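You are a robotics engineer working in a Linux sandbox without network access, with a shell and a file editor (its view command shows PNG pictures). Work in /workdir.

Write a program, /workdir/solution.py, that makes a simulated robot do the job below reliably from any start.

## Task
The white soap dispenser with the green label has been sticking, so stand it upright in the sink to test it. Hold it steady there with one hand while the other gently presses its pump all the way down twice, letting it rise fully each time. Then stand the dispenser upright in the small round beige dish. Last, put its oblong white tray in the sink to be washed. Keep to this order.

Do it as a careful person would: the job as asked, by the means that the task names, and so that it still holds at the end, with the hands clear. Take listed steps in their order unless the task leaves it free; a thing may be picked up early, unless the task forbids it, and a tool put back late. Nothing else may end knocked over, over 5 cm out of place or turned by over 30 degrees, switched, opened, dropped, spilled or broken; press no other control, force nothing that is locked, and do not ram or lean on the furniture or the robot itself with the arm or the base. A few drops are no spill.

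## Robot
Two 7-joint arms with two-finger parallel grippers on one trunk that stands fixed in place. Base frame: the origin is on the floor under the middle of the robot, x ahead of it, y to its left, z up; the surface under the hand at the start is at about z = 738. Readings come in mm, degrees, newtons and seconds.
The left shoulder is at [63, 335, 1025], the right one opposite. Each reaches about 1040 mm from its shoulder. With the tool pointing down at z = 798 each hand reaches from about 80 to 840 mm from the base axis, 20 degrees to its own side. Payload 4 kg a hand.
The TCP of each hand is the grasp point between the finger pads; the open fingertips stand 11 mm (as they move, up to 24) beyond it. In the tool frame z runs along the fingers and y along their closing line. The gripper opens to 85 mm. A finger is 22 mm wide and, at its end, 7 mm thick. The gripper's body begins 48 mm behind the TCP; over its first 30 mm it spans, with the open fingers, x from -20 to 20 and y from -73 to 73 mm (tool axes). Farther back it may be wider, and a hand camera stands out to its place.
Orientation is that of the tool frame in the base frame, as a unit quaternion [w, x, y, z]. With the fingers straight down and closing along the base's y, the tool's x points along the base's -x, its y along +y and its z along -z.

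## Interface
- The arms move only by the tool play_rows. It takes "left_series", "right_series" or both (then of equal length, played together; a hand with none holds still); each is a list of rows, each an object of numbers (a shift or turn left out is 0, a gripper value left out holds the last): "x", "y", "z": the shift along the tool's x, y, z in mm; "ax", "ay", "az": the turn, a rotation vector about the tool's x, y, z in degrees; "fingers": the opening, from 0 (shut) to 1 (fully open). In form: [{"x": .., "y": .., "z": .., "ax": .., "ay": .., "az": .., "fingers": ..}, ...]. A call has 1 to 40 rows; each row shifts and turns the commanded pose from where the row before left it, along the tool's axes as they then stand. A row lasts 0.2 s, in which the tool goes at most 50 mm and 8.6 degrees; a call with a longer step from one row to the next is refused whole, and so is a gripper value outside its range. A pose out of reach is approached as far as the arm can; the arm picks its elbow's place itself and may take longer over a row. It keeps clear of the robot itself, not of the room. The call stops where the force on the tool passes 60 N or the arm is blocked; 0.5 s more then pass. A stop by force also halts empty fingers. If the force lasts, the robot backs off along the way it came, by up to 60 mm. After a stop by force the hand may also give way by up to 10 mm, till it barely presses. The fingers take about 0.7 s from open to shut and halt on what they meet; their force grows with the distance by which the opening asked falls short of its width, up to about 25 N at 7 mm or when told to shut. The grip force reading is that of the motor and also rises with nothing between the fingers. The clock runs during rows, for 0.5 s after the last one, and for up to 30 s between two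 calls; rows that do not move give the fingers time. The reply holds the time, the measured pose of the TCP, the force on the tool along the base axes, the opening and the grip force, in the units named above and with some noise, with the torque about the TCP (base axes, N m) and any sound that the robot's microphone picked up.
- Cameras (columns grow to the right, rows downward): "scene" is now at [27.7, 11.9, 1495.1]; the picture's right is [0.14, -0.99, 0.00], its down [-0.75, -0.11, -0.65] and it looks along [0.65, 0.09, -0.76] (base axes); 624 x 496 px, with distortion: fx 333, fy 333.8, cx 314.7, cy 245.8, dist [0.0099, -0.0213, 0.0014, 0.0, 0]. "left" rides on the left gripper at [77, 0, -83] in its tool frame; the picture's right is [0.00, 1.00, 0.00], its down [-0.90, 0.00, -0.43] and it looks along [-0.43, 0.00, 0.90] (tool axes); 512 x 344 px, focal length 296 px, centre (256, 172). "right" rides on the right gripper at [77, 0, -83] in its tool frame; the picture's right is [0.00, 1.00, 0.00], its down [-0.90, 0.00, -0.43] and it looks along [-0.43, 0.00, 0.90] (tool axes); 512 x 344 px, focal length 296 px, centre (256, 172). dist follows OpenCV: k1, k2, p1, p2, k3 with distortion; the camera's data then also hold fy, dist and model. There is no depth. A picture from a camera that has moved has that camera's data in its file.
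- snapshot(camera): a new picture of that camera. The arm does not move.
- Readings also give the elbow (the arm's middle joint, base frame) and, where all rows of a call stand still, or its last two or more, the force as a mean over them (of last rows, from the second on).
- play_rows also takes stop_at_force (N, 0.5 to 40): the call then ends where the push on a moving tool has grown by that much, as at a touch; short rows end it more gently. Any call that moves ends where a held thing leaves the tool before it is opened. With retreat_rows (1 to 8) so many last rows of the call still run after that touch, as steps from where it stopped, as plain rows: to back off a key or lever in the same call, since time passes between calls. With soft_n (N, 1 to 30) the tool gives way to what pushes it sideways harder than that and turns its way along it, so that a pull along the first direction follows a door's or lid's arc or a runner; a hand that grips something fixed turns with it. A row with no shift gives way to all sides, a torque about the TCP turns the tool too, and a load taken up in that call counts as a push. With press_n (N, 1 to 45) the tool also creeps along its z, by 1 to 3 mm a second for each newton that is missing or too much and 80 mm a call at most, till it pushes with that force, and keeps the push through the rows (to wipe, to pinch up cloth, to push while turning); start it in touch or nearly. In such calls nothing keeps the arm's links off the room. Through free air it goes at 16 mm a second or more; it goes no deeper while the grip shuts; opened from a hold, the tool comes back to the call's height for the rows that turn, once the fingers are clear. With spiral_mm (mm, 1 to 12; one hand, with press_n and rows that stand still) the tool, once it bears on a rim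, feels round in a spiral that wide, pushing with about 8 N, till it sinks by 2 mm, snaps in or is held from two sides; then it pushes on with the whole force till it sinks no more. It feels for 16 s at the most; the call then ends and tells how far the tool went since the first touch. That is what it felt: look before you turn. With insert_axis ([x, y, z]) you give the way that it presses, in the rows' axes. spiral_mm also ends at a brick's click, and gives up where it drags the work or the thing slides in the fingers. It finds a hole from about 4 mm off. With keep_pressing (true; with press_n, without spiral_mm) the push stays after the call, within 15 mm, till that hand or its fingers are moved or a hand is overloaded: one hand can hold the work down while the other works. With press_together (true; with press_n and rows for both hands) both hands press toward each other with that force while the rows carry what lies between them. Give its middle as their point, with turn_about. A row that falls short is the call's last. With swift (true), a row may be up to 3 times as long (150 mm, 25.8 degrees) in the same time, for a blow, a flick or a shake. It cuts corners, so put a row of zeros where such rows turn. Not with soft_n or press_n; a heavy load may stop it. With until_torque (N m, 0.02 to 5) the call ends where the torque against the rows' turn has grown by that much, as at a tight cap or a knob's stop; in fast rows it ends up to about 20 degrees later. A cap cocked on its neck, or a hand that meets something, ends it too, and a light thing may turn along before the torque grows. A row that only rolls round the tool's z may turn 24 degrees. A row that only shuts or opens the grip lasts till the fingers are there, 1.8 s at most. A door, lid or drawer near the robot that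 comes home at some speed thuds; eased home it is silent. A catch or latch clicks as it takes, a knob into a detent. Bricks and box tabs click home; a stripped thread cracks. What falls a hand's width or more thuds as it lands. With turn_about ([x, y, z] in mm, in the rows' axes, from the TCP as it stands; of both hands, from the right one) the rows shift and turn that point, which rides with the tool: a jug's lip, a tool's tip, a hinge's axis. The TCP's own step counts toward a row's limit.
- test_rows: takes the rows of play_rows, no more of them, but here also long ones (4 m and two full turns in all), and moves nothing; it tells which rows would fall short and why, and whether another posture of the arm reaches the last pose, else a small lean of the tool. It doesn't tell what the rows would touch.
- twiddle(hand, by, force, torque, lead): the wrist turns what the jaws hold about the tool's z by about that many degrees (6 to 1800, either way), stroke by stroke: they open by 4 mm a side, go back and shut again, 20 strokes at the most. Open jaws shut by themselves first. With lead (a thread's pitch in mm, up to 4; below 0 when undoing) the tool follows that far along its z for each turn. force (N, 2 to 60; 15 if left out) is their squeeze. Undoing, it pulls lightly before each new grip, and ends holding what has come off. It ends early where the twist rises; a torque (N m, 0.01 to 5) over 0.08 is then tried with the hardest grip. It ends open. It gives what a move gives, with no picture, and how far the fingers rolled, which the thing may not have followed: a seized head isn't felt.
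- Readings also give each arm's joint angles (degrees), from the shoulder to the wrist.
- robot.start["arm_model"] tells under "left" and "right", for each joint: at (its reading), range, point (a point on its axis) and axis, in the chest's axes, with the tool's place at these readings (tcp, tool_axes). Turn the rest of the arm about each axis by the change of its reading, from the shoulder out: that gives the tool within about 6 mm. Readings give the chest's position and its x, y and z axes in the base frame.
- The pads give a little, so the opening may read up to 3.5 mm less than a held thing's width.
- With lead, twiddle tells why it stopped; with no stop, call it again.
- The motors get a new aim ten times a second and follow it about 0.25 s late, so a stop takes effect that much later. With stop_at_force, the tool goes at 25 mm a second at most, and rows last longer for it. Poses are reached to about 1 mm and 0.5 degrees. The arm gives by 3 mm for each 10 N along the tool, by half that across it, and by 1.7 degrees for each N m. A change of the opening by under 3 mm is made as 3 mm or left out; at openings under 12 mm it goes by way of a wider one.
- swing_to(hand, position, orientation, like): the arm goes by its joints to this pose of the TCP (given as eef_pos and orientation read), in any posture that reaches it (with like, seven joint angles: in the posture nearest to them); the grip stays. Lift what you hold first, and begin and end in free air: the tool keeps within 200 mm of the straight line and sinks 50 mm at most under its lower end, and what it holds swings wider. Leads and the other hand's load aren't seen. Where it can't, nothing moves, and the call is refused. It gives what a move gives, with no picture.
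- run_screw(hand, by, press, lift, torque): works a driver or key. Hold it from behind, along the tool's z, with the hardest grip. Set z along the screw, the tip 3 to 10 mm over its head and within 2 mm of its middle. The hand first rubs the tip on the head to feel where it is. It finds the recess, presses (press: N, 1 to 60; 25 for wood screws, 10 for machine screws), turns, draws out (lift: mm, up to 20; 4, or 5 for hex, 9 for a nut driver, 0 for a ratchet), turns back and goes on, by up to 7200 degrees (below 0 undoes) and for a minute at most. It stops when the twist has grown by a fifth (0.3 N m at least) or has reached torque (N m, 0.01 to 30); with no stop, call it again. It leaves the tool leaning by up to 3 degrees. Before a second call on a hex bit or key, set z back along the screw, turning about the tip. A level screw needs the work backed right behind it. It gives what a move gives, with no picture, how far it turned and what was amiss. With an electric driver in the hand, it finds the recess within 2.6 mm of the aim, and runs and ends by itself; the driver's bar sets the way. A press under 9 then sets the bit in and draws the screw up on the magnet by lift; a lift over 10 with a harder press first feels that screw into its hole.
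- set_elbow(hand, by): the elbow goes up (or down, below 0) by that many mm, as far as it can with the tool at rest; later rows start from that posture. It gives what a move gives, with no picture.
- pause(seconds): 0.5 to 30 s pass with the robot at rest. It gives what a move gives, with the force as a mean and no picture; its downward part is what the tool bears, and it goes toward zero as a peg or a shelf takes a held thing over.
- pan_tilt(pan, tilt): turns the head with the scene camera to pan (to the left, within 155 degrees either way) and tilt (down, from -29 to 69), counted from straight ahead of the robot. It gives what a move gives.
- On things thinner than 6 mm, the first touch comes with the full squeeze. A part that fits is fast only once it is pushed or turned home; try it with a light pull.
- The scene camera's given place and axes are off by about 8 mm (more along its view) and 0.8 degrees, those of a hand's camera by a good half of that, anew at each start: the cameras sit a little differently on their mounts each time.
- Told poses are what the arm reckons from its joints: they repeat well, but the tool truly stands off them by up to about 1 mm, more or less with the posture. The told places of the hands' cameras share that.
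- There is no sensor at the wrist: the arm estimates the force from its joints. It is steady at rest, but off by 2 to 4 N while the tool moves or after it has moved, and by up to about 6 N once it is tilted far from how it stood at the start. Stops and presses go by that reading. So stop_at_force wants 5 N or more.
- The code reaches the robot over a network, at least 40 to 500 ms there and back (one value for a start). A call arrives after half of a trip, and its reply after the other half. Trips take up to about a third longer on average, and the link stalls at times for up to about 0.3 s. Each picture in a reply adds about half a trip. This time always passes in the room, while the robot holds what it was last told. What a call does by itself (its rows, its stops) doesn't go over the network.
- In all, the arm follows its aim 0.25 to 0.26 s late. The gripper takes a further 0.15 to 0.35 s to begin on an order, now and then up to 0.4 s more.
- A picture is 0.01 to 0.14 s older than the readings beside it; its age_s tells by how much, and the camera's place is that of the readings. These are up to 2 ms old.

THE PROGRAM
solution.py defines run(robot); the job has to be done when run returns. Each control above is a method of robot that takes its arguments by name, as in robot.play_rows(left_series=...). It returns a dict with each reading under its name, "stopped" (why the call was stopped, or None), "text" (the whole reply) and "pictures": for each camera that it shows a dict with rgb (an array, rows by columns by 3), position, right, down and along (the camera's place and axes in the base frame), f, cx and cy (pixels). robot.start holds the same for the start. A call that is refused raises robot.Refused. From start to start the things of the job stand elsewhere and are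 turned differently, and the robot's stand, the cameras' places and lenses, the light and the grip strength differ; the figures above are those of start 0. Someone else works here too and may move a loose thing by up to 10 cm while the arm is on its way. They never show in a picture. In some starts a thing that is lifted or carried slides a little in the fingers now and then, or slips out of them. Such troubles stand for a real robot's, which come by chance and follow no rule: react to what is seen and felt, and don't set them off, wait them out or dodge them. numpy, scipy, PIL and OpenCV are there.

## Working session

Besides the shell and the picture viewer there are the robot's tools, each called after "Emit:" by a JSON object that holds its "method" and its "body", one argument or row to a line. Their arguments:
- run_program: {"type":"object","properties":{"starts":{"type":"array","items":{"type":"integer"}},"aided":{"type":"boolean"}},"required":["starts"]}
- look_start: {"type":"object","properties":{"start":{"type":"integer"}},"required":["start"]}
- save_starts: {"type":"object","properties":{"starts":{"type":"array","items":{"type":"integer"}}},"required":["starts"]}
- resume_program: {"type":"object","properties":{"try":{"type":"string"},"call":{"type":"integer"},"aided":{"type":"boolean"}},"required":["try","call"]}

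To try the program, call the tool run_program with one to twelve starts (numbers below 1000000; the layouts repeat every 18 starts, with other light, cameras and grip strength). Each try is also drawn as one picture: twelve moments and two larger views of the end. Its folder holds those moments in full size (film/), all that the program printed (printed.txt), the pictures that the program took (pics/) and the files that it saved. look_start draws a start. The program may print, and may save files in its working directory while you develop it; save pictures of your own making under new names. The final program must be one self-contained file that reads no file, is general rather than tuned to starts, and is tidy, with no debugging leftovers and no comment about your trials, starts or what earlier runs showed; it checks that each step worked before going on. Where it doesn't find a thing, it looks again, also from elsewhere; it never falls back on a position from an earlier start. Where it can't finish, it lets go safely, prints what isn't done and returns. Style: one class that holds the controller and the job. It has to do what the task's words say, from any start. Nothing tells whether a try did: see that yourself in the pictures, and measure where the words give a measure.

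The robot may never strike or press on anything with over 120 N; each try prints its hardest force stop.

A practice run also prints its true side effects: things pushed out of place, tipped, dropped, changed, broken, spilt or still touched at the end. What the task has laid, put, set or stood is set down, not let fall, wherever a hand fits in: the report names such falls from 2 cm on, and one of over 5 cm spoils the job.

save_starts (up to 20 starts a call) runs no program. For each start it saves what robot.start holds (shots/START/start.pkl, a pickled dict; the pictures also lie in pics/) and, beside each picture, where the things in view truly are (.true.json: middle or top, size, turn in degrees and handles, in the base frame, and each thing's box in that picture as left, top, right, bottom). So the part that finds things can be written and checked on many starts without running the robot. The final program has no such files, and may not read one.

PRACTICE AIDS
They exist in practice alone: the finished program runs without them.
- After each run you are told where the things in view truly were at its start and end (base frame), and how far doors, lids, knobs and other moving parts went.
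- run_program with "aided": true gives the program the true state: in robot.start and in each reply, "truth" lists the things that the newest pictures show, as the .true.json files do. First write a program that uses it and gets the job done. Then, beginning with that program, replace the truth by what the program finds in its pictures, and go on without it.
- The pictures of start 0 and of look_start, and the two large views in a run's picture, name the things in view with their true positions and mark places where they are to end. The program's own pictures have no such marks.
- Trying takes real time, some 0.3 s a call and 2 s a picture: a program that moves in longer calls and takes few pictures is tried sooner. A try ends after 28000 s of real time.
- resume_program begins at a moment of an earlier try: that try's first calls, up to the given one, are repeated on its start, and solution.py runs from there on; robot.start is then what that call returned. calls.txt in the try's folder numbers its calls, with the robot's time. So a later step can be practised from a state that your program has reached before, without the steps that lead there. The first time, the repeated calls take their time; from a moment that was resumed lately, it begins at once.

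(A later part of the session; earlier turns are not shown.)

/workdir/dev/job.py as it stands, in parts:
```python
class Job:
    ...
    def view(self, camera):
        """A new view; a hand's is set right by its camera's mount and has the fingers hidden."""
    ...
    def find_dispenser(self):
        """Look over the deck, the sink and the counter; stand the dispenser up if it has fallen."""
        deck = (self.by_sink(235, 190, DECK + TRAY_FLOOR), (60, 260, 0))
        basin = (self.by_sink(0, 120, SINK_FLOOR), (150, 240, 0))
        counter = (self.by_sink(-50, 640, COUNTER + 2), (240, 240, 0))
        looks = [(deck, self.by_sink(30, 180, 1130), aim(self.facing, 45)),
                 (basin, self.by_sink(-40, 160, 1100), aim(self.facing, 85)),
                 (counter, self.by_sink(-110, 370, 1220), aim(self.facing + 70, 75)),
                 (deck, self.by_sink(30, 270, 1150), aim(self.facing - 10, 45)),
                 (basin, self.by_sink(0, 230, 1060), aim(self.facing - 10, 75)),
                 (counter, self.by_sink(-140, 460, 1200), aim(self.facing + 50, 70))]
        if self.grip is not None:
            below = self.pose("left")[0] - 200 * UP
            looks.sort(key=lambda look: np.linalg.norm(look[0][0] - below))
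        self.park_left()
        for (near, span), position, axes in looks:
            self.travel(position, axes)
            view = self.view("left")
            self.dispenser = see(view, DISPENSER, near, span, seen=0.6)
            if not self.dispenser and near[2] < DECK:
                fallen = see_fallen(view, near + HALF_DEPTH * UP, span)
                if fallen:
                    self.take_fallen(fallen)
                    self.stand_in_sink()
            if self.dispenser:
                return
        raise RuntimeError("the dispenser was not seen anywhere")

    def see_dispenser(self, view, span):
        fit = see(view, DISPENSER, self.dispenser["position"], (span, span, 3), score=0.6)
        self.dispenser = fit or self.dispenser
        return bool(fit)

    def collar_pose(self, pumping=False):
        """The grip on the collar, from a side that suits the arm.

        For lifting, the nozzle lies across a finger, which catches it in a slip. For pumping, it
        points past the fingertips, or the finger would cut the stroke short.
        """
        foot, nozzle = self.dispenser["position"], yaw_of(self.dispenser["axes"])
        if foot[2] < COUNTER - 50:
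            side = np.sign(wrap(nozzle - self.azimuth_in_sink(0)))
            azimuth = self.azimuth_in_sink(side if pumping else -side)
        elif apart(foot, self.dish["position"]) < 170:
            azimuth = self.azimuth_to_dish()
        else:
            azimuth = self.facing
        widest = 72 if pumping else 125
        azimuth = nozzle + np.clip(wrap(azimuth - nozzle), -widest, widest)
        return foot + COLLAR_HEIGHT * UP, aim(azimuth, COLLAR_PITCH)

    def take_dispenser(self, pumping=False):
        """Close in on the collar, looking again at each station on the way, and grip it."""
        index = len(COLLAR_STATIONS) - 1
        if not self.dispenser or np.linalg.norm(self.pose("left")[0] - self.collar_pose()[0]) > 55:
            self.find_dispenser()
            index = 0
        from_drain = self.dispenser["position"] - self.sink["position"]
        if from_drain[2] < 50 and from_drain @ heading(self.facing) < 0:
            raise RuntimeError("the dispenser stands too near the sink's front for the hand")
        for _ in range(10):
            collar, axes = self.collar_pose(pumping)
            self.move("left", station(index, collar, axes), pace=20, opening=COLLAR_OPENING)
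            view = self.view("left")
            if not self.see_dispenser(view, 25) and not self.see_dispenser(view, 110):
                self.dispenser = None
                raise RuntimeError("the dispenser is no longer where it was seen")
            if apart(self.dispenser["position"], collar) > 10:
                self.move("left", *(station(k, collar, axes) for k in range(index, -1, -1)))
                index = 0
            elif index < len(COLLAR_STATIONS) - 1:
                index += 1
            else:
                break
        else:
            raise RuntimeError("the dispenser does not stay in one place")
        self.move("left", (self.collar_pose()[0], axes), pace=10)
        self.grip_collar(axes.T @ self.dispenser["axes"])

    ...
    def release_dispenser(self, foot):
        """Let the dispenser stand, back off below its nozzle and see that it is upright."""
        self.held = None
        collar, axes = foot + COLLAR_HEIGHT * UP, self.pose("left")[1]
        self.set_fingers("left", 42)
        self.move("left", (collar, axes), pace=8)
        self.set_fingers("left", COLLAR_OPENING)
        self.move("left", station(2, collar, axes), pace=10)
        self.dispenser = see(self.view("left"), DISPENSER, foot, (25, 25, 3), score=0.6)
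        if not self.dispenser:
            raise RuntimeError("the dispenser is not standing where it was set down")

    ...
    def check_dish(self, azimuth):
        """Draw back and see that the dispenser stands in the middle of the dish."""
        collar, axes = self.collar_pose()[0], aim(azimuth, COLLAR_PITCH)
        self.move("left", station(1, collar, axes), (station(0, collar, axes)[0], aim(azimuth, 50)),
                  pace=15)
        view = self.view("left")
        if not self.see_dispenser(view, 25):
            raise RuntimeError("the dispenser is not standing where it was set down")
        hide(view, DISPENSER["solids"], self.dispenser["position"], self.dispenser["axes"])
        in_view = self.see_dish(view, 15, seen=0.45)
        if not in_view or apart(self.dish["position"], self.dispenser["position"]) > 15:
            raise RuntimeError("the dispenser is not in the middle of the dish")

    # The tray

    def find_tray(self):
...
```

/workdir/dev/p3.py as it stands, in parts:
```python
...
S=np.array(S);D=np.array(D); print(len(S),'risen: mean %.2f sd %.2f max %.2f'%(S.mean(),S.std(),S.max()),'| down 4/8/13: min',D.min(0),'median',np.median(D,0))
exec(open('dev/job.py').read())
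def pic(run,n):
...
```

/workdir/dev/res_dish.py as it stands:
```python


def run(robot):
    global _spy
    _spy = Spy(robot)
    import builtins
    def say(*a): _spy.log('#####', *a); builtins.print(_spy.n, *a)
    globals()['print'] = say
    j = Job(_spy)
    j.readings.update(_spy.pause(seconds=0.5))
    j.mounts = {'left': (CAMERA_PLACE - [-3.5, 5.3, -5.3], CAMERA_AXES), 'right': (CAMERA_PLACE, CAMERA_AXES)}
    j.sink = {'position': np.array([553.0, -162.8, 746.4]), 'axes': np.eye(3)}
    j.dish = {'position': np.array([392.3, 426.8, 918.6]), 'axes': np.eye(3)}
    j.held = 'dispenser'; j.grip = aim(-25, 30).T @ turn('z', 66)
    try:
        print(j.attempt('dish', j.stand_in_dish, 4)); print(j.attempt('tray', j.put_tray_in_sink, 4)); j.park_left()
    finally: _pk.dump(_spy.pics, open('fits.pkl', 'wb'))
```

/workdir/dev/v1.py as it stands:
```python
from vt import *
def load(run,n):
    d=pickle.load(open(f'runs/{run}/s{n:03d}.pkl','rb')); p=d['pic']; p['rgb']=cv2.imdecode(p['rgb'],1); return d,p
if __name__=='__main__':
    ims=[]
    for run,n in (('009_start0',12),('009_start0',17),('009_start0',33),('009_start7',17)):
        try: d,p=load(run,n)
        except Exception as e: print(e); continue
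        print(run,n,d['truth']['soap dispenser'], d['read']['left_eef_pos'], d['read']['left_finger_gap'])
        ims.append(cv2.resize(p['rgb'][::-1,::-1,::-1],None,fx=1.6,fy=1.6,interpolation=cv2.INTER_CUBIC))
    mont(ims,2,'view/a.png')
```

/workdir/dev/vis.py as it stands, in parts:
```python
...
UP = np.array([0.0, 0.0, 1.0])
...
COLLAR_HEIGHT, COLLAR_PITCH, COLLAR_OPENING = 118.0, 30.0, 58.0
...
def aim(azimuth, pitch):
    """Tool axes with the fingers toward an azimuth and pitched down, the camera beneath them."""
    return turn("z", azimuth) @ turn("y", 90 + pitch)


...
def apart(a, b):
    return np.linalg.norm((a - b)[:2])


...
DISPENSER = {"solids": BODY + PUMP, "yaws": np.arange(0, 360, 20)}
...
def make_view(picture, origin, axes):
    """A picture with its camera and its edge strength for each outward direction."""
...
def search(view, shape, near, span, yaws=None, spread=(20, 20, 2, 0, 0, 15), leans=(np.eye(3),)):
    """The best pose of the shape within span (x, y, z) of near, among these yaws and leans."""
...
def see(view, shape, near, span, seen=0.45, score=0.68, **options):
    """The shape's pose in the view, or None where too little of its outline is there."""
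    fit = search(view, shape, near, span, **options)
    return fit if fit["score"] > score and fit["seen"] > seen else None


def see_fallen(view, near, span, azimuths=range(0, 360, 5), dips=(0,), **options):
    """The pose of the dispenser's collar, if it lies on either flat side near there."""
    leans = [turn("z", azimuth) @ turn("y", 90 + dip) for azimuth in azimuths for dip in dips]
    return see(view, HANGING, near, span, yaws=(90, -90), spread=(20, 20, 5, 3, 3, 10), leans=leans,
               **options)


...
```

```bash
cd /workdir; python3 - <<'E'
p='dev/vis.py'; s=open(p).read()
s=s.replace('''def see_fallen(view''','''def see_standing(view, near, span, seen=0.45, score=0.6):
    """The dispenser's pose where it stands upright or, as on the dish's slope, clearly leans."""
    upright = see(view, DISPENSER, near, span, seen, score)
    better = upright["score"] + 0.1 if upright else 0.7
    return see(view, DISPENSER, near, span, seen, better, spread=(20, 20, 2, 3, 3, 15)) or upright


def see_fallen(view''')
open(p,'w').write(s)
p='dev/job.py'; s=open(p).read()
def rep(a,b):
    global s
    assert s.count(a)==1,a
    s=s.replace(a,b)
rep('see(view, DISPENSER, near, span, seen=0.6)','see_standing(view, near, span, seen=0.6, score=0.68)')
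rep('see(view, DISPENSER, self.dispenser["position"], (span, span, 3), score=0.6)','see_standing(view, self.dispenser["position"], (span, span, 3))')
rep('see(self.view("left"), DISPENSER, foot, (25, 25, 3), score=0.6)','see_standing(self.view("left"), foot, (25, 25, 3))')
rep('return foot + COLLAR_HEIGHT * UP, aim(azimuth, COLLAR_PITCH)','return foot + COLLAR_HEIGHT * self.dispenser["axes"][:, 2], aim(azimuth, COLLAR_PITCH)')
rep('if apart(self.dispenser["position"], collar) > 10:','if apart(self.collar_pose()[0], collar) > 10:')
rep('''            raise RuntimeError("the dispenser is not in the middle of the dish")
''','''            raise RuntimeError("the dispenser is not in the middle of the dish")
        if self.dispenser["axes"][2, 2] < np.cos(np.radians(4)):
            raise RuntimeError("the dispenser leans on the dish's slope")
''')
rep('see that the dispenser stands in the middle of the dish','see that the dispenser stands upright in the middle of the dish')
open(p,'w').write(s)
E
awk 'length>100{print FILENAME": "FNR}' dev/job.py dev/vis.py
cat > dev/v13.py <<'E'
# how often does the leaning fit displace the upright one on logged standing views?
from v1 import *
import glob,multiprocessing as mp
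def one(run):
    out=[]
    try: fits=pickle.load(open(f'runs/{run}/fits.pkl','rb'))
    except: return out
    done=set()
    for f in fits:
        if f[1]!='disp' or f[0] in done or f[2]['score']<0.6: continue
        done.add(f[0]); d,p=load(run,f[0])
        v=make_view(p,f[3],f[4]); H=v['hidden'].shape; v['hidden']=np.unpackbits(f[5])[:H[0]*H[1]].reshape(H)
        near=f[2]['position']
        a=search(v,DISPENSER,near,(25,25,3)); b=search(v,DISPENSER,near,(25,25,3),spread=(20,20,2,3,3,15))
        out.append((b['score']-a['score'],a['score'],a['seen'],np.degrees(np.arccos(min(1,b['axes'][2,2]))),run,f[0],near.round(), (b['position']+118*b['axes'][:,2]-a['position']-118*UP).round(1)))
    return out
runs=[r[5:] for r in sorted(glob.glob('runs/041_*')+glob.glob('runs/035_*'))]
R=sorted(sum(mp.Pool(4).map(one,runs),[]),key=lambda r:-r[0])
print(len(R))
for r in R[:14]: print('%.2f %.2f %.2f lean %.1f'%r[:4],*r[4:])
print('leans',np.percentile([r[3] for r in R],[50,90,99]))
E
timeout 550 python3 dev/v13.py
```

```text
208
0.06 0.79 0.76 lean 1.3 035_start230 27 [639. -68. 739.] [-1.1  0.7 -0.1]
0.06 0.78 0.76 lean 1.4 035_start230 78 [639. -69. 739.] [-0.9  0.5 -0.5]
0.05 0.75 0.76 lean 1.2 041_start237 30 [652. -41. 739.] [-3.3  0.3 -0.2]
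0.05 0.80 0.73 lean 0.8 041_start236 27 [592. -53. 739.] [ 0.8 -0.5  0.3]
0.04 0.89 0.69 lean 2.6 041_start237 12 [800.  76. 924.] [-2.4 -0.1 -0.1]
0.04 0.80 0.72 lean 1.0 041_start236 77 [592. -53. 739.] [ 0.7 -0.5  0.2]
0.04 0.87 0.75 lean 0.6 041_start240 28 [793.  76. 924.] [-0.4 -0.2  0.2]
0.04 0.89 0.69 lean 2.2 041_start240 12 [800.  74. 925.] [-2.3  0.2 -0. ]
0.04 0.88 0.74 lean 0.8 035_start233 14 [749.  75. 924.] [ 0.5 -0.1  0.2]
0.04 0.88 0.68 lean 2.3 035_start217 12 [800.  75. 926.] [-2.4  0.2  0. ]
0.03 0.88 0.71 lean 2.1 041_start239 12 [800.  75. 924.] [-1.7 -0.1 -0. ]
0.03 0.82 0.77 lean 1.2 035_start225 77 [643. -61. 740.] [-1.   0.6 -0.3]
0.03 0.89 0.73 lean 0.5 041_start240 26 [793.  76. 925.] [-0.5 -0.1  0.1]
0.03 0.74 0.75 lean 0.6 035_start233 30 [611. -66. 740.] [ 0.2 -0.3 -0. ]
leans [0.5 1.2 2.2]
```

```bash
cd /workdir; cat dev/vis.py dev/job.py dev/dbg.py dev/res_dish.py > solution.py
```

```text
(no output)
```

Emit:
{"method": "resume_program", "body": {
  "try": "041_start239",
  "call": 88
}}

```text
start 239: the program ran to its end; ended at 314 s after 66 calls; force stops 0; side effects: none; picture: runs/043_start239/film.png
truly, at the start (base frame, mm): soap dispenser middle [800.0, 75.0, 991.0], turned -90.0 degrees; kitchen sink top [562.0, -160.0, 738.0], turned 0.0 degrees; soap dispenser pump middle [800.0, 85.0, 1081.0], slid to -0.0 (shut 0.0, open 13.0); spoon dish middle [400.0, 428.0, 929.0], turned -171.0 degrees; soap tray middle [800.0, 30.0, 928.0], turned 0.0 degrees; faucet spout middle [733.0, -289.0, 1228.0], turned to 60.0 degrees (shut 0.0, open 60.0)
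truly, at the end (base frame, mm): soap dispenser middle [398.0, 428.0, 990.0], turned -31.0 degrees; kitchen sink top [562.0, -160.0, 738.0], turned 0.0 degrees; soap dispenser pump middle [390.0, 433.0, 1079.0], slid to -0.0 (shut 0.0, open 13.0); spoon dish middle [400.0, 428.0, 929.0], turned -171.0 degrees; soap tray middle [559.0, -9.0, 747.0], turned 0.0 degrees; faucet spout middle [733.0, -289.0, 1228.0], turned to 60.0 degrees (shut 0.0, open 60.0); dish brush middle [745.0, 376.0, 1039.0], turned -135.0 degrees
truly, parts that move: soap dispenser pump slides from 0 (shut) to 13 (open) mm: -0 at the start, -0 to 0.1 on the way, -0 at the end; faucet spout turns from 0 (shut) to 60 (open) degrees: 60 at the start, 60 to 60 on the way, 60 at the end; left tip-out tray turns from 0 (shut) to 40 (open) degrees: -0 at the start, -0 to -0 on the way, -0 at the end; faucet lever turns from 0 (shut) to 45 (open) degrees: 0 at the start, 0 to 0 on the way, 0 at the end; sink window left crank turns from 0 (shut) to 720 (open) degrees: 0 at the start, 0 to 0 on the way, 0 at the end; right tip-out tray turns from 0 (shut) to 40 (open) degrees: -0 at the start, -0 to -0 on the way, -0 at the end
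15 Trying to dish: the dispenser leans on the dish's slope.
45 True
64 True
```

```bash
cd /workdir; d=$(ls -d runs/043*); sed -n 8,85p $d/log.txt | cut -c1-125
```

```text
5 snap left
   SEE hang 5 [398.7, 429.2, 1075.8] tilt 11 yaw 159 score 0.85 seen 0.39 
   SEE hang 5 [399.3, 433.7, 1075.5] tilt 18 yaw 143 score 0.71 seen 0.40 
6 play l 4 151.6 [423.2, 438.5, 1099.7] F [-0.4, -0.1, -3.6] gap 30.0 q [44, 12, 21, 114, 55, 79, 56]  
7 play l 14 154.9 [422.7, 439.6, 1067.7] F [1.7, 0.2, -2.0] gap 30.0 q [43, 15, 21, 117, 56, 75, 51]  13 (left hand): the for
8 snap left
   SEE hang 8 [421.0, 439.8, 1042.9] tilt 11 yaw 157 score 0.83 seen 0.38 
   SEE hang 8 [422.6, 444.8, 1042.4] tilt 19 yaw 143 score 0.72 seen 0.40 
   SEE dish 8 [393.5, 421.8, 915.0] tilt 0 yaw 0 score 0.00 seen 0.00 
9 play l 1 157.9 [423.0, 438.9, 1067.3] F [1.4, -0.7, -0.8] gap 42.2 q [43, 15, 21, 117, 56, 75, 51]  
10 play l 5 159.6 [400.1, 428.1, 1039.0] F [1.2, 1.1, -0.2] gap 42.2 q [45, 16, 19, 122, 55, 74, 44]  
11 play l 1 160.9 [400.0, 428.4, 1039.2] F [1.1, 1.2, -0.2] gap 58.1 q [45, 16, 19, 122, 55, 74, 44]  
12 play l 5 162.7 [391.8, 389.8, 1061.4] F [0.6, 0.7, -3.6] gap 58.1 q [50, 15, 16, 118, 51, 81, 46]  
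13 snap left
   SEE disp 13 [402.1, 437.7, 925.2] tilt 0 yaw -166 score 0.53 seen 0.81 
   SEE disp 13 [397.4, 440.7, 925.1] tilt 5 yaw 150 score 0.89 seen 0.84 
14 play l 8 166.1 [382.4, 325.5, 1143.0] F [0.4, 0.4, -2.4] gap 58.1 q [48, 4, 15, 97, 36, 94, 66]  
15 snap left
   SEE disp 15 [401.1, 436.9, 924.3] tilt 0 yaw 145 score 0.58 seen 1.00 
   SEE disp 15 [397.5, 440.6, 925.0] tilt 6 yaw 150 score 0.96 seen 1.00 
   SEE dish 15 [399.4, 428.1, 914.6] tilt 0 yaw 0 score 0.92 seen 0.74 
##### Trying to dish: the dispenser leans on the dish's slope.
16 play l 12 170.1 [431.1, 129.3, 1208.8] F [-1.1, -1.6, -2.9] gap 58.1 q [53, -2, 10, 86, 21, 75, 135]  
17 swin l 0 171.9 [430.6, 129.9, 1210.1] F [0.5, -1.7, -3.8] gap 58.1 q [41, -2, -2, 86, 21, 74, 135]  
18 play l 12 175.1 [443.4, 207.4, 1219.4] F [0.0, 0.4, -2.1] gap 58.1 q [29, 14, 0, 60, 16, 108, 86]  
19 snap left
   SEE disp 19 [399.1, 445.1, 917.4] tilt 0 yaw 153 score 0.90 seen 0.51 
   SEE disp 19 [398.0, 444.8, 917.7] tilt 1 yaw 151 score 0.92 seen 0.51 
   SEE hang 19 [419.9, 424.2, 942.1] tilt 90 yaw -162 score 0.61 seen 0.85 
20 play l 5 197.1 [412.2, 297.7, 1200.3] F [1.1, -1.2, -1.1] gap 58.1 q [22, -1, 1, 82, 19, 92, 110]  
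21 snap left
   SEE disp 21 [400.6, 442.8, 917.9] tilt 0 yaw 148 score 0.62 seen 1.00 
   SEE disp 21 [397.7, 442.6, 920.5] tilt 4 yaw 150 score 0.90 seen 1.00 
22 play l 7 204.8 [381.7, 328.5, 1137.8] F [0.7, -1.2, -2.3] gap 58.1 q [37, 13, -9, 104, 49, 102, 48]  
23 snap left
   SEE disp 23 [405.2, 443.6, 921.5] tilt 0 yaw 130 score 0.53 seen 0.70 
   SEE disp 23 [397.5, 440.4, 924.6] tilt 5 yaw 151 score 0.94 seen 0.70 
24 play l 4 207.4 [391.5, 373.5, 1097.2] F [-0.3, -2.8, -0.3] gap 58.1 q [32, 14, -7, 112, 52, 93, 45]  
25 snap left
   SEE disp 25 [409.0, 453.5, 927.1] tilt 0 yaw -167 score 0.54 seen 0.79 
   SEE disp 25 [397.4, 440.1, 924.8] tilt 5 yaw 149 score 0.87 seen 0.74 
26 play l 2 209.7 [395.5, 391.9, 1064.5] F [-1.9, -0.3, -1.2] gap 58.1 q [30, 15, -6, 116, 53, 87, 43]  
27 snap left
   SEE disp 27 [402.5, 437.1, 925.3] tilt 0 yaw -169 score 0.50 seen 0.77 
   SEE disp 27 [397.6, 440.4, 925.2] tilt 5 yaw 149 score 0.89 seen 0.81 
28 play l 5 212.6 [403.1, 431.6, 1042.8] F [-0.2, -0.5, 0.0] gap 58.1 q [26, 16, -4, 121, 58, 79, 41]  
29 play l 1 214.2 [404.1, 431.8, 1043.5] F [-1.1, 0.6, 1.4] gap 30.3 q [26, 16, -4, 121, 58, 80, 41]  
30 play l 6 216.1 [403.2, 431.9, 1093.2] F [-1.2, 1.0, -6.2] gap 30.3 q [26, 11, -4, 116, 57, 85, 49]  
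31 snap left
   SEE hang 31 [403.0, 432.5, 1091.4] tilt 4 yaw 149 score 0.91 seen 0.34 
   SEE hang 31 [403.4, 434.2, 1091.9] tilt 2 yaw 145 score 0.87 seen 0.35 
32 play l 9 220.8 [436.8, 287.3, 1099.9] F [1.4, 1.4, -4.2] gap 30.3 q [30, 8, -12, 105, 46, 81, 66]  
33 snap left
   SEE hang 33 [430.4, 283.9, 1099.2] tilt 2 yaw 127 score 0.62 seen 0.39 
   SEE hang 33 [436.7, 288.0, 1098.5] tilt 12 yaw 129 score 0.92 seen 0.34 
   SEE hang 33 [438.1, 289.9, 1098.6] tilt 15 yaw 123 score 0.80 seen 0.35 
   SEE dish 33 [399.2, 428.4, 915.0] tilt 0 yaw 0 score 0.89 seen 0.57 
34 play l 8 225.0 [398.7, 428.8, 1100.1] F [0.3, -1.9, -3.6] gap 30.3 q [25, 10, -5, 116, 56, 86, 50]  
35 snap left
   SEE hang 35 [398.8, 429.6, 1098.5] tilt 4 yaw 148 score 0.92 seen 0.35 
   SEE hang 35 [399.9, 432.1, 1098.9] tilt 6 yaw 132 score 0.71 seen 0.35 
36 play l 2 228.2 [401.5, 420.0, 1099.7] F [-0.1, 0.0, -3.9] gap 30.3 q [26, 11, -6, 114, 55, 87, 50]  
37 play l 23 233.2 [401.3, 421.7, 1043.7] F [-0.2, -2.2, -0.6] gap 30.3 q [28, 16, -2, 120, 56, 80, 41]  21 (left hand): the 
38 snap left
   SEE hang 38 [401.6, 423.6, 1042.4] tilt 3 yaw 144 score 0.94 seen 0.35 
   SEE hang 38 [404.4, 426.8, 1041.8] tilt 11 yaw 131 score 0.66 seen 0.38 
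   SEE dish 38 [400.4, 431.1, 913.9] tilt 0 yaw 0 score 0.96 seen 0.16 
39 play l 1 236.8 [401.4, 421.6, 1043.8] F [-0.2, -2.5, -0.2] gap 42.5 q [28, 16, -2, 120, 56, 80, 41]  
40 play l 1 237.7 [401.3, 422.0, 1040.3] F [-0.8, -1.7, 2.6] gap 42.5 q [29, 17, -2, 121, 57, 80, 40]  
41 play l 1 239.0 [401.0, 421.3, 1039.0] F [-1.0, -2.7, -0.6] gap 58.8 q [29, 17, -2, 121, 57, 80, 40]  
42 play l 5 240.7 [393.0, 382.9, 1061.1] F [-0.4, -0.2, -2.9] gap 58.8 q [33, 16, -5, 116, 52, 87, 42]  
43 snap left
   SEE disp 43 [397.6, 429.2, 922.3] tilt 0 yaw 151 score 0.87 seen 0.78 
   SEE disp 43 [397.1, 428.4, 922.4] tilt 0 yaw 148 score 0.88 seen 0.78 
44 play l 8 244.3 [375.4, 322.0, 1140.5] F [-0.1, -0.8, -1.3] gap 58.8 q [31, 5, -6, 98, 36, 96, 63]  
45 snap left
   SEE disp 45 [397.3, 427.6, 922.6] tilt 0 yaw 148 score 0.94 seen 1.00 
   SEE disp 45 [396.9, 427.7, 922.7] tilt 0 yaw 149 score 0.96 seen 1.00 
```

```bash
cd /workdir; cp dev/vis.py dev/vis_043.py; cp dev/job.py dev/job_043.py; cat dev/vis.py dev/job.py dev/dbg.py > solution.py; cat dev/summ.py
```

```text
import sys,re,glob,numpy as np
from collections import defaultdict
np.set_printoptions(precision=1,suppress=True,linewidth=220)
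for run in sorted(sum([glob.glob(f'runs/{r}_start*') for r in sys.argv[1:]],[])):
    L=open(run+'/log.txt').read().split('\n'); S=defaultdict(dict); Q=[]; press=[]; cur=[]; notes=[]
    for l in L:
        m=re.match(r'\s+SEE (\w+) (\d+) (\[.*?\]) tilt (\d+) yaw (-?\d+) score ([\d.]+) seen ([\d.]+) ?(?:ERR (\[.*?\]))?',l)
        if m:
            k,n=m[1],int(m[2]); sc,se=float(m[6]),float(m[7])
            if k=='hang': k='held'
            if n not in S[k] or sc>S[k][n][0]: S[k][n]=(sc,se,eval(m[8]) if m[8] else None,eval(m[3]))
        m=re.match(r'(\d+) (\w+) (\w) (\d+) ([\d.]+) (\[.*?\]) F (\[.*?\]) gap ([\d.]+) q (\[.*?\])(.*)',l)
        if m:
            if m[3]=='l': Q.append(eval(m[9]))
            if m[3]=='r' and m[4]=='2' and eval(m[6])[2]<935: cur.append((eval(m[6])[2],eval(m[7])[2]))
            elif cur: press.append(cur); cur=[]
            if 'HEARD' in l: notes.append(m[1]+l[l.index('HEARD')+5:])
        if l.startswith('#####') and 'done.' not in l: notes.append(l[6:][-45:])
    print(run[5:],'sink',list(S['sink'].values())[0][3],'|',' '.join('%s %.2f'%(k,min(v[0] for v in S[k].values())) for k in S),'| maxerr',' '.join('%s %.0f'%(k,max(np.abs(v[2]).max() for v in list(S[k].values())[1:] if v[2])) for k in ('disp','held','dish','tray') if any(v[2] for v in list(S[k].values())[1:])))
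    Q=np.array(Q); print('    q',Q.min(0).tolist(),Q.max(0).tolist(),'press',[(len(c),c[-1][0],round(max(f for _,f in c))) for c in press],notes)
```

Emit:
{"method": "run_program", "body": {
  "starts": [245,246,247,248,249,250,251,252,253,254,255,256]
}}

```text
start 245: the program ran to its end; ended at 258 s after 117 calls; force stops 0; side effects: none; picture: runs/044_start245/film.png
truly, at the start (base frame, mm): soap dispenser middle [800.0, 75.0, 991.0], turned -90.0 degrees; kitchen sink top [562.0, -160.0, 738.0], turned 0.0 degrees; soap dispenser pump middle [800.0, 85.0, 1081.0], slid to -0.0 (shut 0.0, open 13.0); spoon dish middle [505.0, 543.0, 929.0], turned 69.0 degrees; soap tray middle [800.0, 30.0, 928.0], turned 0.0 degrees; faucet spout middle [733.0, -289.0, 1228.0], turned to 60.0 degrees (shut 0.0, open 60.0)
truly, at the end (base frame, mm): soap dispenser middle [507.0, 545.0, 989.0], turned -13.0 degrees; kitchen sink top [562.0, -160.0, 738.0], turned 0.0 degrees; soap dispenser pump middle [497.0, 547.0, 1079.0], slid to -0.0 (shut 0.0, open 13.0); spoon dish middle [505.0, 543.0, 929.0], turned 68.0 degrees; soap tray middle [565.0, -32.0, 747.0], turned 0.0 degrees; faucet spout middle [733.0, -289.0, 1228.0], turned to 60.0 degrees (shut 0.0, open 60.0); dish brush middle [745.0, 376.0, 1039.0], turned -135.0 degrees
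truly, parts that move: soap dispenser pump slides from 0 (shut) to 13 (open) mm: -0 at the start, -0 to 13 on the way, -0 at the end; faucet spout turns from 0 (shut) to 60 (open) degrees: 60 at the start, 60 to 60 on the way, 60 at the end; faucet lever turns from 0 (shut) to 45 (open) degrees: 0 at the start, 0 to 0 on the way, 0 at the end; sink window left crank turns from 0 (shut) to 720 (open) degrees: 0 at the start, 0 to 0 on the way, 0 at the end; left tip-out tray turns from 0 (shut) to 40 (open) degrees: -0 at the start, -0 to -0 on the way, -0 at the end; right tip-out tray turns from 0 (shut) to 40 (open) degrees: -0 at the start, -0 to -0 on the way, -0 at the end
117 The job is done.

start 246: the program ran to its end; ended at 235 s after 132 calls; force stops 0; side effects: none; picture: runs/044_start246/film.png
truly, at the start (base frame, mm): soap dispenser middle [747.0, -34.0, 991.0], turned 96.0 degrees; kitchen sink top [512.0, -160.0, 738.0], turned 0.0 degrees; soap dispenser pump middle [748.0, -44.0, 1081.0], slid to -0.0 (shut 0.0, open 13.0); spoon dish middle [422.0, 357.0, 929.0], turned -106.0 degrees; soap tray middle [742.0, 11.0, 928.0], turned -174.0 degrees; faucet spout middle [683.0, -289.0, 1228.0], turned to 60.0 degrees (shut 0.0, open 60.0)
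truly, at the end (base frame, mm): soap dispenser middle [422.0, 358.0, 990.0], turned 167.0 degrees; kitchen sink top [512.0, -160.0, 738.0], turned 0.0 degrees; soap dispenser pump middle [432.0, 355.0, 1079.0], slid to -0.0 (shut 0.0, open 13.0); spoon dish middle [422.0, 357.0, 929.0], turned -106.0 degrees; soap tray middle [532.0, -7.0, 747.0], turned 180.0 degrees; faucet spout middle [683.0, -289.0, 1228.0], turned to 60.0 degrees (shut 0.0, open 60.0); dish brush middle [695.0, 376.0, 1039.0], turned -135.0 degrees; faucet lever middle [740.0, -283.0, 998.0], turned to 0.0 degrees (shut 0.0, open 45.0); pothos cutting middle [825.0, 141.0, 1340.0], turned 0.0 degrees; sink stopper middle [750.0, 205.0, 933.0], turned 0.0 degrees
truly, parts that move: soap dispenser pump slides from 0 (shut) to 13 (open) mm: -0 at the start, -0 to 13 on the way, -0 at the end; faucet spout turns from 0 (shut) to 60 (open) degrees: 60 at the start, 60 to 60 on the way, 60 at the end; faucet lever turns from 0 (shut) to 45 (open) degrees: 0 at the start, 0 to 0 on the way, 0 at the end; sink window left crank turns from 0 (shut) to 720 (open) degrees: 0 at the start, 0 to 0 on the way, 0 at the end; left tip-out tray turns from 0 (shut) to 40 (open) degrees: -0 at the start, -0 to -0 on the way, -0 at the end; right tip-out tray turns from 0 (shut) to 40 (open) degrees: -0 at the start, -0 to -0 on the way, -0 at the end
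110 Trying to put the tray in the sink: the tray is no longer where it was seen.
132 The job is done.

start 247: the program ran to its end; ended at 211 s after 116 calls; force stops 0; side effects: none; picture: runs/044_start247/film.png
truly, at the start (base frame, mm): soap dispenser middle [800.0, 75.0, 991.0], turned -90.0 degrees; kitchen sink top [562.0, -160.0, 738.0], turned 0.0 degrees; soap dispenser pump middle [800.0, 85.0, 1081.0], slid to -0.0 (shut 0.0, open 13.0); spoon dish middle [478.0, 508.0, 929.0], turned -47.0 degrees; soap tray middle [800.0, 30.0, 928.0], turned 0.0 degrees; faucet spout middle [733.0, -289.0, 1228.0], turned to 60.0 degrees (shut 0.0, open 60.0)
truly, at the end (base frame, mm): soap dispenser middle [479.0, 511.0, 990.0], turned -20.0 degrees; kitchen sink top [562.0, -160.0, 738.0], turned 0.0 degrees; soap dispenser pump middle [470.0, 515.0, 1079.0], slid to -0.0 (shut 0.0, open 13.0); spoon dish middle [478.0, 508.0, 929.0], turned -47.0 degrees; soap tray middle [571.0, -13.0, 747.0], turned 0.0 degrees; faucet spout middle [733.0, -289.0, 1228.0], turned to 60.0 degrees (shut 0.0, open 60.0); dish brush middle [745.0, 376.0, 1039.0], turned -135.0 degrees
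truly, parts that move: soap dispenser pump slides from 0 (shut) to 13 (open) mm: -0 at the start, -0 to 13 on the way, -0 at the end; faucet spout turns from 0 (shut) to 60 (open) degrees: 60 at the start, 60 to 60 on the way, 60 at the end; faucet lever turns from 0 (shut) to 45 (open) degrees: 0 at the start, 0 to 0 on the way, 0 at the end; sink window left crank turns from 0 (shut) to 720 (open) degrees: 0 at the start, 0 to 0 on the way, 0 at the end; left tip-out tray turns from 0 (shut) to 40 (open) degrees: -0 at the start, -0 to -0 on the way, -0 at the end; right tip-out tray turns from 0 (shut) to 40 (open) degrees: -0 at the start, -0 to -0 on the way, -0 at the end
116 The job is done.

start 248: the program ran to its end; ended at 258 s after 120 calls; force stops 0; side effects: none; picture: runs/044_start248/film.png
truly, at the start (base frame, mm): soap dispenser middle [800.0, 75.0, 991.0], turned -90.0 degrees; kitchen sink top [562.0, -160.0, 738.0], turned 0.0 degrees; soap dispenser pump middle [800.0, 85.0, 1081.0], slid to -0.0 (shut 0.0, open 13.0); spoon dish middle [496.0, 535.0, 929.0], turned -101.0 degrees; soap tray middle [800.0, 30.0, 928.0], turned 0.0 degrees; faucet spout middle [733.0, -289.0, 1228.0], turned to 60.0 degrees (shut 0.0, open 60.0)
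truly, at the end (base frame, mm): soap dispenser middle [496.0, 538.0, 990.0], turned -22.0 degrees; kitchen sink top [562.0, -160.0, 738.0], turned 0.0 degrees; soap dispenser pump middle [487.0, 541.0, 1079.0], slid to -0.0 (shut 0.0, open 13.0); spoon dish middle [496.0, 535.0, 929.0], turned -101.0 degrees; soap tray middle [578.0, -19.0, 747.0], turned 1.0 degrees; faucet spout middle [733.0, -289.0, 1228.0], turned to 60.0 degrees (shut 0.0, open 60.0); dish brush middle [745.0, 376.0, 1039.0], turned -135.0 degrees
truly, parts that move: soap dispenser pump slides from 0 (shut) to 13 (open) mm: -0 at the start, -0 to 13 on the way, -0 at the end; faucet spout turns from 0 (shut) to 60 (open) degrees: 60 at the start, 60 to 60 on the way, 60 at the end; faucet lever turns from 0 (shut) to 45 (open) degrees: 0 at the start, 0 to 0 on the way, 0 at the end; sink window left crank turns from 0 (shut) to 720 (open) degrees: 0 at the start, 0 to 0 on the way, 0 at the end; left tip-out tray turns from 0 (shut) to 40 (open) degrees: -0 at the start, -0 to -0 on the way, -0 at the end; right tip-out tray turns from 0 (shut) to 40 (open) degrees: -0 at the start, -0 to -0 on the way, -0 at the end
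120 The job is done.

start 249: the program ran to its end; ended at 270 s after 142 calls; force stops 0; side effects: none; picture: runs/044_start249/film.png
truly, at the start (base frame, mm): soap dispenser middle [800.0, 75.0, 991.0], turned -90.0 degrees; kitchen sink top [562.0, -160.0, 738.0], turned 0.0 degrees; soap dispenser pump middle [800.0, 85.0, 1081.0], slid to -0.0 (shut 0.0, open 13.0); spoon dish middle [531.0, 430.0, 929.0], turned -94.0 degrees; soap tray middle [800.0, 30.0, 928.0], turned 0.0 degrees; faucet spout middle [733.0, -289.0, 1228.0], turned to 60.0 degrees (shut 0.0, open 60.0)
truly, at the end (base frame, mm): soap dispenser middle [530.0, 430.0, 990.0], turned -47.0 degrees; kitchen sink top [562.0, -160.0, 738.0], turned 0.0 degrees; soap dispenser pump middle [523.0, 437.0, 1079.0], slid to -0.0 (shut 0.0, open 13.0); spoon dish middle [531.0, 430.0, 929.0], turned -94.0 degrees; soap tray middle [565.0, -8.0, 747.0], turned -1.0 degrees; faucet spout middle [733.0, -289.0, 1228.0], turned to 60.0 degrees (shut 0.0, open 60.0); dish brush middle [745.0, 376.0, 1039.0], turned -135.0 degrees
truly, parts that move: soap dispenser pump slides from 0 (shut) to 13 (open) mm: -0 at the start, -0 to 13 on the way, -0 at the end; faucet spout turns from 0 (shut) to 60 (open) degrees: 60 at the start, 60 to 60 on the way, 60 at the end; faucet lever turns from 0 (shut) to 45 (open) degrees: 0 at the start, 0 to 0 on the way, 0 at the end; sink window left crank turns from 0 (shut) to 720 (open) degrees: 0 at the start, 0 to 0 on the way, 0 at the end; left tip-out tray turns from 0 (shut) to 40 (open) degrees: -0 at the start, -0 to -0 on the way, -0 at the end; right tip-out tray turns from 0 (shut) to 40 (open) degrees: -0 at the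 start, -0 to -0 on the way, -0 at the end
94 Trying to stand the dispenser in the dish: the dispenser slid down in the fingers.
128 Trying to put the tray in the sink: the tray slipped out of the fingers.
142 The job is done.

start 250: the program ran to its end; ended at 202 s after 115 calls; force stops 0; side effects: none; picture: runs/044_start250/film.png
truly, at the start (base frame, mm): soap dispenser middle [800.0, 75.0, 991.0], turned -90.0 degrees; kitchen sink top [562.0, -160.0, 738.0], turned 0.0 degrees; soap dispenser pump middle [800.0, 85.0, 1081.0], slid to -0.0 (shut 0.0, open 13.0); spoon dish middle [502.0, 418.0, 929.0], turned -85.0 degrees; soap tray middle [800.0, 30.0, 928.0], turned 0.0 degrees; faucet spout middle [733.0, -289.0, 1228.0], turned to 60.0 degrees (shut 0.0, open 60.0)
truly, at the end (base frame, mm): soap dispenser middle [503.0, 421.0, 990.0], turned -28.0 degrees; kitchen sink top [562.0, -160.0, 738.0], turned 0.0 degrees; soap dispenser pump middle [494.0, 426.0, 1079.0], slid to -0.0 (shut 0.0, open 13.0); spoon dish middle [502.0, 418.0, 929.0], turned -85.0 degrees; soap tray middle [568.0, -8.0, 747.0], turned -1.0 degrees; faucet spout middle [733.0, -289.0, 1228.0], turned to 60.0 degrees (shut 0.0, open 60.0); dish brush middle [745.0, 376.0, 1039.0], turned -135.0 degrees
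truly, parts that move: soap dispenser pump slides from 0 (shut) to 13 (open) mm: -0 at the start, -0 to 13 on the way, -0 at the end; faucet spout turns from 0 (shut) to 60 (open) degrees: 60 at the start, 60 to 60 on the way, 60 at the end; faucet lever turns from 0 (shut) to 45 (open) degrees: 0 at the start, 0 to 0 on the way, 0 at the end; sink window left crank turns from 0 (shut) to 720 (open) degrees: 0 at the start, 0 to 0 on the way, 0 at the end; left tip-out tray turns from 0 (shut) to 40 (open) degrees: -0 at the start, -0 to -0 on the way, -0 at the end; right tip-out tray turns from 0 (shut) to 40 (open) degrees: -0 at the start, -0 to -0 on the way, -0 at the end
115 The job is done.

start 251: the program ran to its end; ended at 209 s after 116 calls; force stops 0; side effects: none; picture: runs/044_start251/film.png
truly, at the start (base frame, mm): soap dispenser middle [750.0, 75.0, 991.0], turned -90.0 degrees; kitchen sink top [512.0, -160.0, 738.0], turned 0.0 degrees; soap dispenser pump middle [750.0, 85.0, 1081.0], slid to -0.0 (shut 0.0, open 13.0); spoon dish middle [491.0, 358.0, 929.0], turned -52.0 degrees; soap tray middle [750.0, 30.0, 928.0], turned 0.0 degrees; faucet spout middle [683.0, -289.0, 1228.0], turned to 60.0 degrees (shut 0.0, open 60.0)
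truly, at the end (base frame, mm): soap dispenser middle [492.0, 358.0, 990.0], turned -32.0 degrees; kitchen sink top [512.0, -160.0, 738.0], turned 0.0 degrees; soap dispenser pump middle [484.0, 363.0, 1079.0], slid to -0.0 (shut 0.0, open 13.0); spoon dish middle [491.0, 358.0, 929.0], turned -52.0 degrees; soap tray middle [530.0, -17.0, 747.0], turned -1.0 degrees; faucet spout middle [683.0, -289.0, 1228.0], turned to 60.0 degrees (shut 0.0, open 60.0); dish brush middle [695.0, 376.0, 1039.0], turned -135.0 degrees; faucet lever middle [740.0, -283.0, 998.0], turned to 0.0 degrees (shut 0.0, open 45.0); pothos cutting middle [825.0, 141.0, 1340.0], turned 0.0 degrees; sink stopper middle [750.0, 205.0, 933.0], turned 0.0 degrees
truly, parts that move: soap dispenser pump slides from 0 (shut) to 13 (open) mm: -0 at the start, -0 to 13 on the way, -0 at the end; faucet spout turns from 0 (shut) to 60 (open) degrees: 60 at the start, 60 to 60 on the way, 60 at the end; faucet lever turns from 0 (shut) to 45 (open) degrees: 0 at the start, 0 to 0 on the way, 0 at the end; sink window left crank turns from 0 (shut) to 720 (open) degrees: 0 at the start, 0 to 0 on the way, 0 at the end; left tip-out tray turns from 0 (shut) to 40 (open) degrees: -0 at the start, -0 to -0 on the way, -0 at the end; right tip-out tray turns from 0 (shut) to 40 (open) degrees: -0 at the start, -0 to -0 on the way, -0 at the end
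116 The job is done.

start 252: the program ran to its end; ended at 230 s after 126 calls; force stops 0; side effects: none; picture: runs/044_start252/film.png
truly, at the start (base frame, mm): soap dispenser middle [750.0, 75.0, 991.0], turned -90.0 degrees; kitchen sink top [512.0, -160.0, 738.0], turned 0.0 degrees; soap dispenser pump middle [750.0, 85.0, 1081.0], slid to -0.0 (shut 0.0, open 13.0); spoon dish middle [421.0, 497.0, 929.0], turned -145.0 degrees; soap tray middle [750.0, 30.0, 928.0], turned 0.0 degrees; faucet spout middle [683.0, -289.0, 1228.0], turned to 60.0 degrees (shut 0.0, open 60.0)
truly, at the end (base frame, mm): soap dispenser middle [422.0, 498.0, 990.0], turned -13.0 degrees; kitchen sink top [512.0, -160.0, 738.0], turned 0.0 degrees; soap dispenser pump middle [412.0, 500.0, 1079.0], slid to -0.0 (shut 0.0, open 13.0); spoon dish middle [421.0, 497.0, 929.0], turned -145.0 degrees; soap tray middle [508.0, 21.0, 747.0], turned 0.0 degrees; faucet spout middle [683.0, -289.0, 1228.0], turned to 60.0 degrees (shut 0.0, open 60.0); dish brush middle [695.0, 376.0, 1039.0], turned -135.0 degrees; faucet lever middle [740.0, -283.0, 998.0], turned to 0.0 degrees (shut 0.0, open 45.0); pothos cutting middle [825.0, 141.0, 1340.0], turned 0.0 degrees; sink stopper middle [750.0, 205.0, 933.0], turned 0.0 degrees
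truly, parts that move: soap dispenser pump slides from 0 (shut) to 13 (open) mm: -0 at the start, -0 to 13 on the way, -0 at the end; faucet spout turns from 0 (shut) to 60 (open) degrees: 60 at the start, 60 to 60 on the way, 60 at the end; faucet lever turns from 0 (shut) to 45 (open) degrees: 0 at the start, 0 to 0 on the way, 0 at the end; sink window left crank turns from 0 (shut) to 720 (open) degrees: 0 at the start, 0 to 0 on the way, 0 at the end; left tip-out tray turns from 0 (shut) to 40 (open) degrees: -0 at the start, -0 to -0 on the way, -0 at the end; right tip-out tray turns from 0 (shut) to 40 (open) degrees: -0 at the start, -0 to -0 on the way, -0 at the end
126 The job is done.

start 253: the program ran to its end; ended at 232 s after 120 calls; force stops 0; side effects: none; picture: runs/044_start253/film.png
truly, at the start (base frame, mm): soap dispenser middle [800.0, 75.0, 991.0], turned -90.0 degrees; kitchen sink top [562.0, -160.0, 738.0], turned 0.0 degrees; soap dispenser pump middle [800.0, 85.0, 1081.0], slid to -0.0 (shut 0.0, open 13.0); spoon dish middle [401.0, 488.0, 929.0], turned -82.0 degrees; soap tray middle [800.0, 30.0, 928.0], turned 0.0 degrees; faucet spout middle [733.0, -289.0, 1228.0], turned to 60.0 degrees (shut 0.0, open 60.0)
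truly, at the end (base frame, mm): soap dispenser middle [403.0, 492.0, 990.0], turned -11.0 degrees; kitchen sink top [562.0, -160.0, 738.0], turned 0.0 degrees; soap dispenser pump middle [393.0, 494.0, 1079.0], slid to -0.0 (shut 0.0, open 13.0); spoon dish middle [401.0, 488.0, 929.0], turned -82.0 degrees; soap tray middle [572.0, 7.0, 747.0], turned 0.0 degrees; faucet spout middle [733.0, -289.0, 1228.0], turned to 60.0 degrees (shut 0.0, open 60.0); dish brush middle [745.0, 376.0, 1039.0], turned -135.0 degrees
truly, parts that move: soap dispenser pump slides from 0 (shut) to 13 (open) mm: -0 at the start, -0 to 13 on the way, -0 at the end; faucet spout turns from 0 (shut) to 60 (open) degrees: 60 at the start, 60 to 60 on the way, 60 at the end; faucet lever turns from 0 (shut) to 45 (open) degrees: 0 at the start, 0 to 0 on the way, 0 at the end; sink window left crank turns from 0 (shut) to 720 (open) degrees: 0 at the start, 0 to 0 on the way, 0 at the end; left tip-out tray turns from 0 (shut) to 40 (open) degrees: -0 at the start, -0 to -0 on the way, -0 at the end; right tip-out tray turns from 0 (shut) to 40 (open) degrees: -0 at the start, -0 to -0 on the way, -0 at the end
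120 The job is done.

start 254: the program ran to its end; ended at 217 s after 120 calls; force stops 0; side effects: none; picture: runs/044_start254/film.png
truly, at the start (base frame, mm): soap dispenser middle [736.0, 29.0, 991.0], turned -80.0 degrees; kitchen sink top [512.0, -160.0, 738.0], turned 0.0 degrees; soap dispenser pump middle [734.0, 39.0, 1081.0], slid to -0.0 (shut 0.0, open 13.0); spoon dish middle [323.0, 481.0, 929.0], turned -109.0 degrees; soap tray middle [744.0, -15.0, 928.0], turned 10.0 degrees; faucet spout middle [683.0, -289.0, 1228.0], turned to 60.0 degrees (shut 0.0, open 60.0)
truly, at the end (base frame, mm): soap dispenser middle [325.0, 482.0, 990.0], turned 10.0 degrees; kitchen sink top [512.0, -160.0, 738.0], turned 0.0 degrees; soap dispenser pump middle [315.0, 480.0, 1079.0], slid to -0.0 (shut 0.0, open 13.0); spoon dish middle [323.0, 481.0, 929.0], turned -109.0 degrees; soap tray middle [517.0, -16.0, 747.0], turned 0.0 degrees; faucet spout middle [683.0, -289.0, 1228.0], turned to 60.0 degrees (shut 0.0, open 60.0); dish brush middle [695.0, 376.0, 1039.0], turned -135.0 degrees; faucet lever middle [740.0, -283.0, 998.0], turned to 0.0 degrees (shut 0.0, open 45.0); pothos cutting middle [825.0, 141.0, 1340.0], turned 0.0 degrees; sink stopper middle [750.0, 205.0, 933.0], turned 0.0 degrees
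truly, parts that move: soap dispenser pump slides from 0 (shut) to 13 (open) mm: -0 at the start, -0 to 13 on the way, -0 at the end; faucet spout turns from 0 (shut) to 60 (open) degrees: 60 at the start, 60 to 60 on the way, 60 at the end; faucet lever turns from 0 (shut) to 45 (open) degrees: 0 at the start, 0 to 0 on the way, 0 at the end; sink window left crank turns from 0 (shut) to 720 (open) degrees: 0 at the start, 0 to 0 on the way, 0 at the end; left tip-out tray turns from 0 (shut) to 40 (open) degrees: -0 at the start, -0 to -0 on the way, -0 at the end; right tip-out tray turns from 0 (shut) to 40 (open) degrees: -0 at the start, -0 to -0 on the way, -0 at the end
120 The job is done.

start 255: the program ran to its end; ended at 248 s after 131 calls; force stops 0; side effects: none; picture: runs/044_start255/film.png
truly, at the start (base frame, mm): soap dispenser middle [800.0, 75.0, 991.0], turned -90.0 degrees; kitchen sink top [562.0, -160.0, 738.0], turned 0.0 degrees; soap dispenser pump middle [800.0, 85.0, 1081.0], slid to -0.0 (shut 0.0, open 13.0); spoon dish middle [351.0, 421.0, 929.0], turned -82.0 degrees; soap tray middle [800.0, 30.0, 928.0], turned 0.0 degrees; faucet spout middle [733.0, -289.0, 1228.0], turned to 60.0 degrees (shut 0.0, open 60.0)
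truly, at the end (base frame, mm): soap dispenser middle [352.0, 422.0, 990.0], turned -3.0 degrees; kitchen sink top [562.0, -160.0, 738.0], turned 0.0 degrees; soap dispenser pump middle [342.0, 423.0, 1079.0], slid to -0.0 (shut 0.0, open 13.0); spoon dish middle [351.0, 421.0, 929.0], turned -82.0 degrees; soap tray middle [573.0, -8.0, 747.0], turned -1.0 degrees; faucet spout middle [733.0, -289.0, 1228.0], turned to 60.0 degrees (shut 0.0, open 60.0); dish brush middle [745.0, 376.0, 1039.0], turned -135.0 degrees
truly, parts that move: soap dispenser pump slides from 0 (shut) to 13 (open) mm: -0 at the start, -0 to 13 on the way, -0 at the end; faucet spout turns from 0 (shut) to 60 (open) degrees: 60 at the start, 60 to 60 on the way, 60 at the end; faucet lever turns from 0 (shut) to 45 (open) degrees: 0 at the start, 0 to 0 on the way, 0 at the end; sink window left crank turns from 0 (shut) to 720 (open) degrees: 0 at the start, 0 to 0 on the way, 0 at the end; left tip-out tray turns from 0 (shut) to 40 (open) degrees: -0 at the start, -0 to -0 on the way, -0 at the end; right tip-out tray turns from 0 (shut) to 40 (open) degrees: -0 at the start, -0 to -0 on the way, -0 at the end
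109 Trying to put the tray in the sink: the tray is no longer where it was seen.
131 The job is done.

start 256: the program ran to its end; ended at 218 s after 123 calls; force stops 0; side effects: none; picture: runs/044_start256/film.png
truly, at the start (base frame, mm): soap dispenser middle [743.0, -65.0, 991.0], turned 102.0 degrees; kitchen sink top [512.0, -160.0, 738.0], turned 0.0 degrees; soap dispenser pump middle [745.0, -75.0, 1081.0], slid to -0.0 (shut 0.0, open 13.0); spoon dish middle [466.0, 431.0, 929.0], turned -78.0 degrees; soap tray middle [734.0, -21.0, 928.0], turned -168.0 degrees; faucet spout middle [683.0, -289.0, 1228.0], turned to 60.0 degrees (shut 0.0, open 60.0)
truly, at the end (base frame, mm): soap dispenser middle [466.0, 433.0, 990.0], turned 170.0 degrees; kitchen sink top [512.0, -160.0, 738.0], turned 0.0 degrees; soap dispenser pump middle [476.0, 431.0, 1079.0], slid to -0.0 (shut 0.0, open 13.0); spoon dish middle [466.0, 431.0, 929.0], turned -78.0 degrees; soap tray middle [527.0, -14.0, 747.0], turned 178.0 degrees; faucet spout middle [683.0, -289.0, 1228.0], turned to 60.0 degrees (shut 0.0, open 60.0); dish brush middle [695.0, 376.0, 1039.0], turned -135.0 degrees; faucet lever middle [740.0, -283.0, 998.0], turned to 0.0 degrees (shut 0.0, open 45.0); pothos cutting middle [825.0, 141.0, 1340.0], turned 0.0 degrees; sink stopper middle [750.0, 205.0, 933.0], turned 0.0 degrees
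truly, parts that move: soap dispenser pump slides from 0 (shut) to 13 (open) mm: -0 at the start, -0 to 13 on the way, -0 at the end; faucet spout turns from 0 (shut) to 60 (open) degrees: 60 at the start, 60 to 60 on the way, 60 at the end; faucet lever turns from 0 (shut) to 45 (open) degrees: 0 at the start, 0 to 0 on the way, 0 at the end; left tip-out tray turns from 0 (shut) to 40 (open) degrees: -0 at the start, -0 to -0 on the way, -0 at the end; right tip-out tray turns from 0 (shut) to 40 (open) degrees: -0 at the start, -0 to -0 on the way, -0 at the end
123 The job is done.
```

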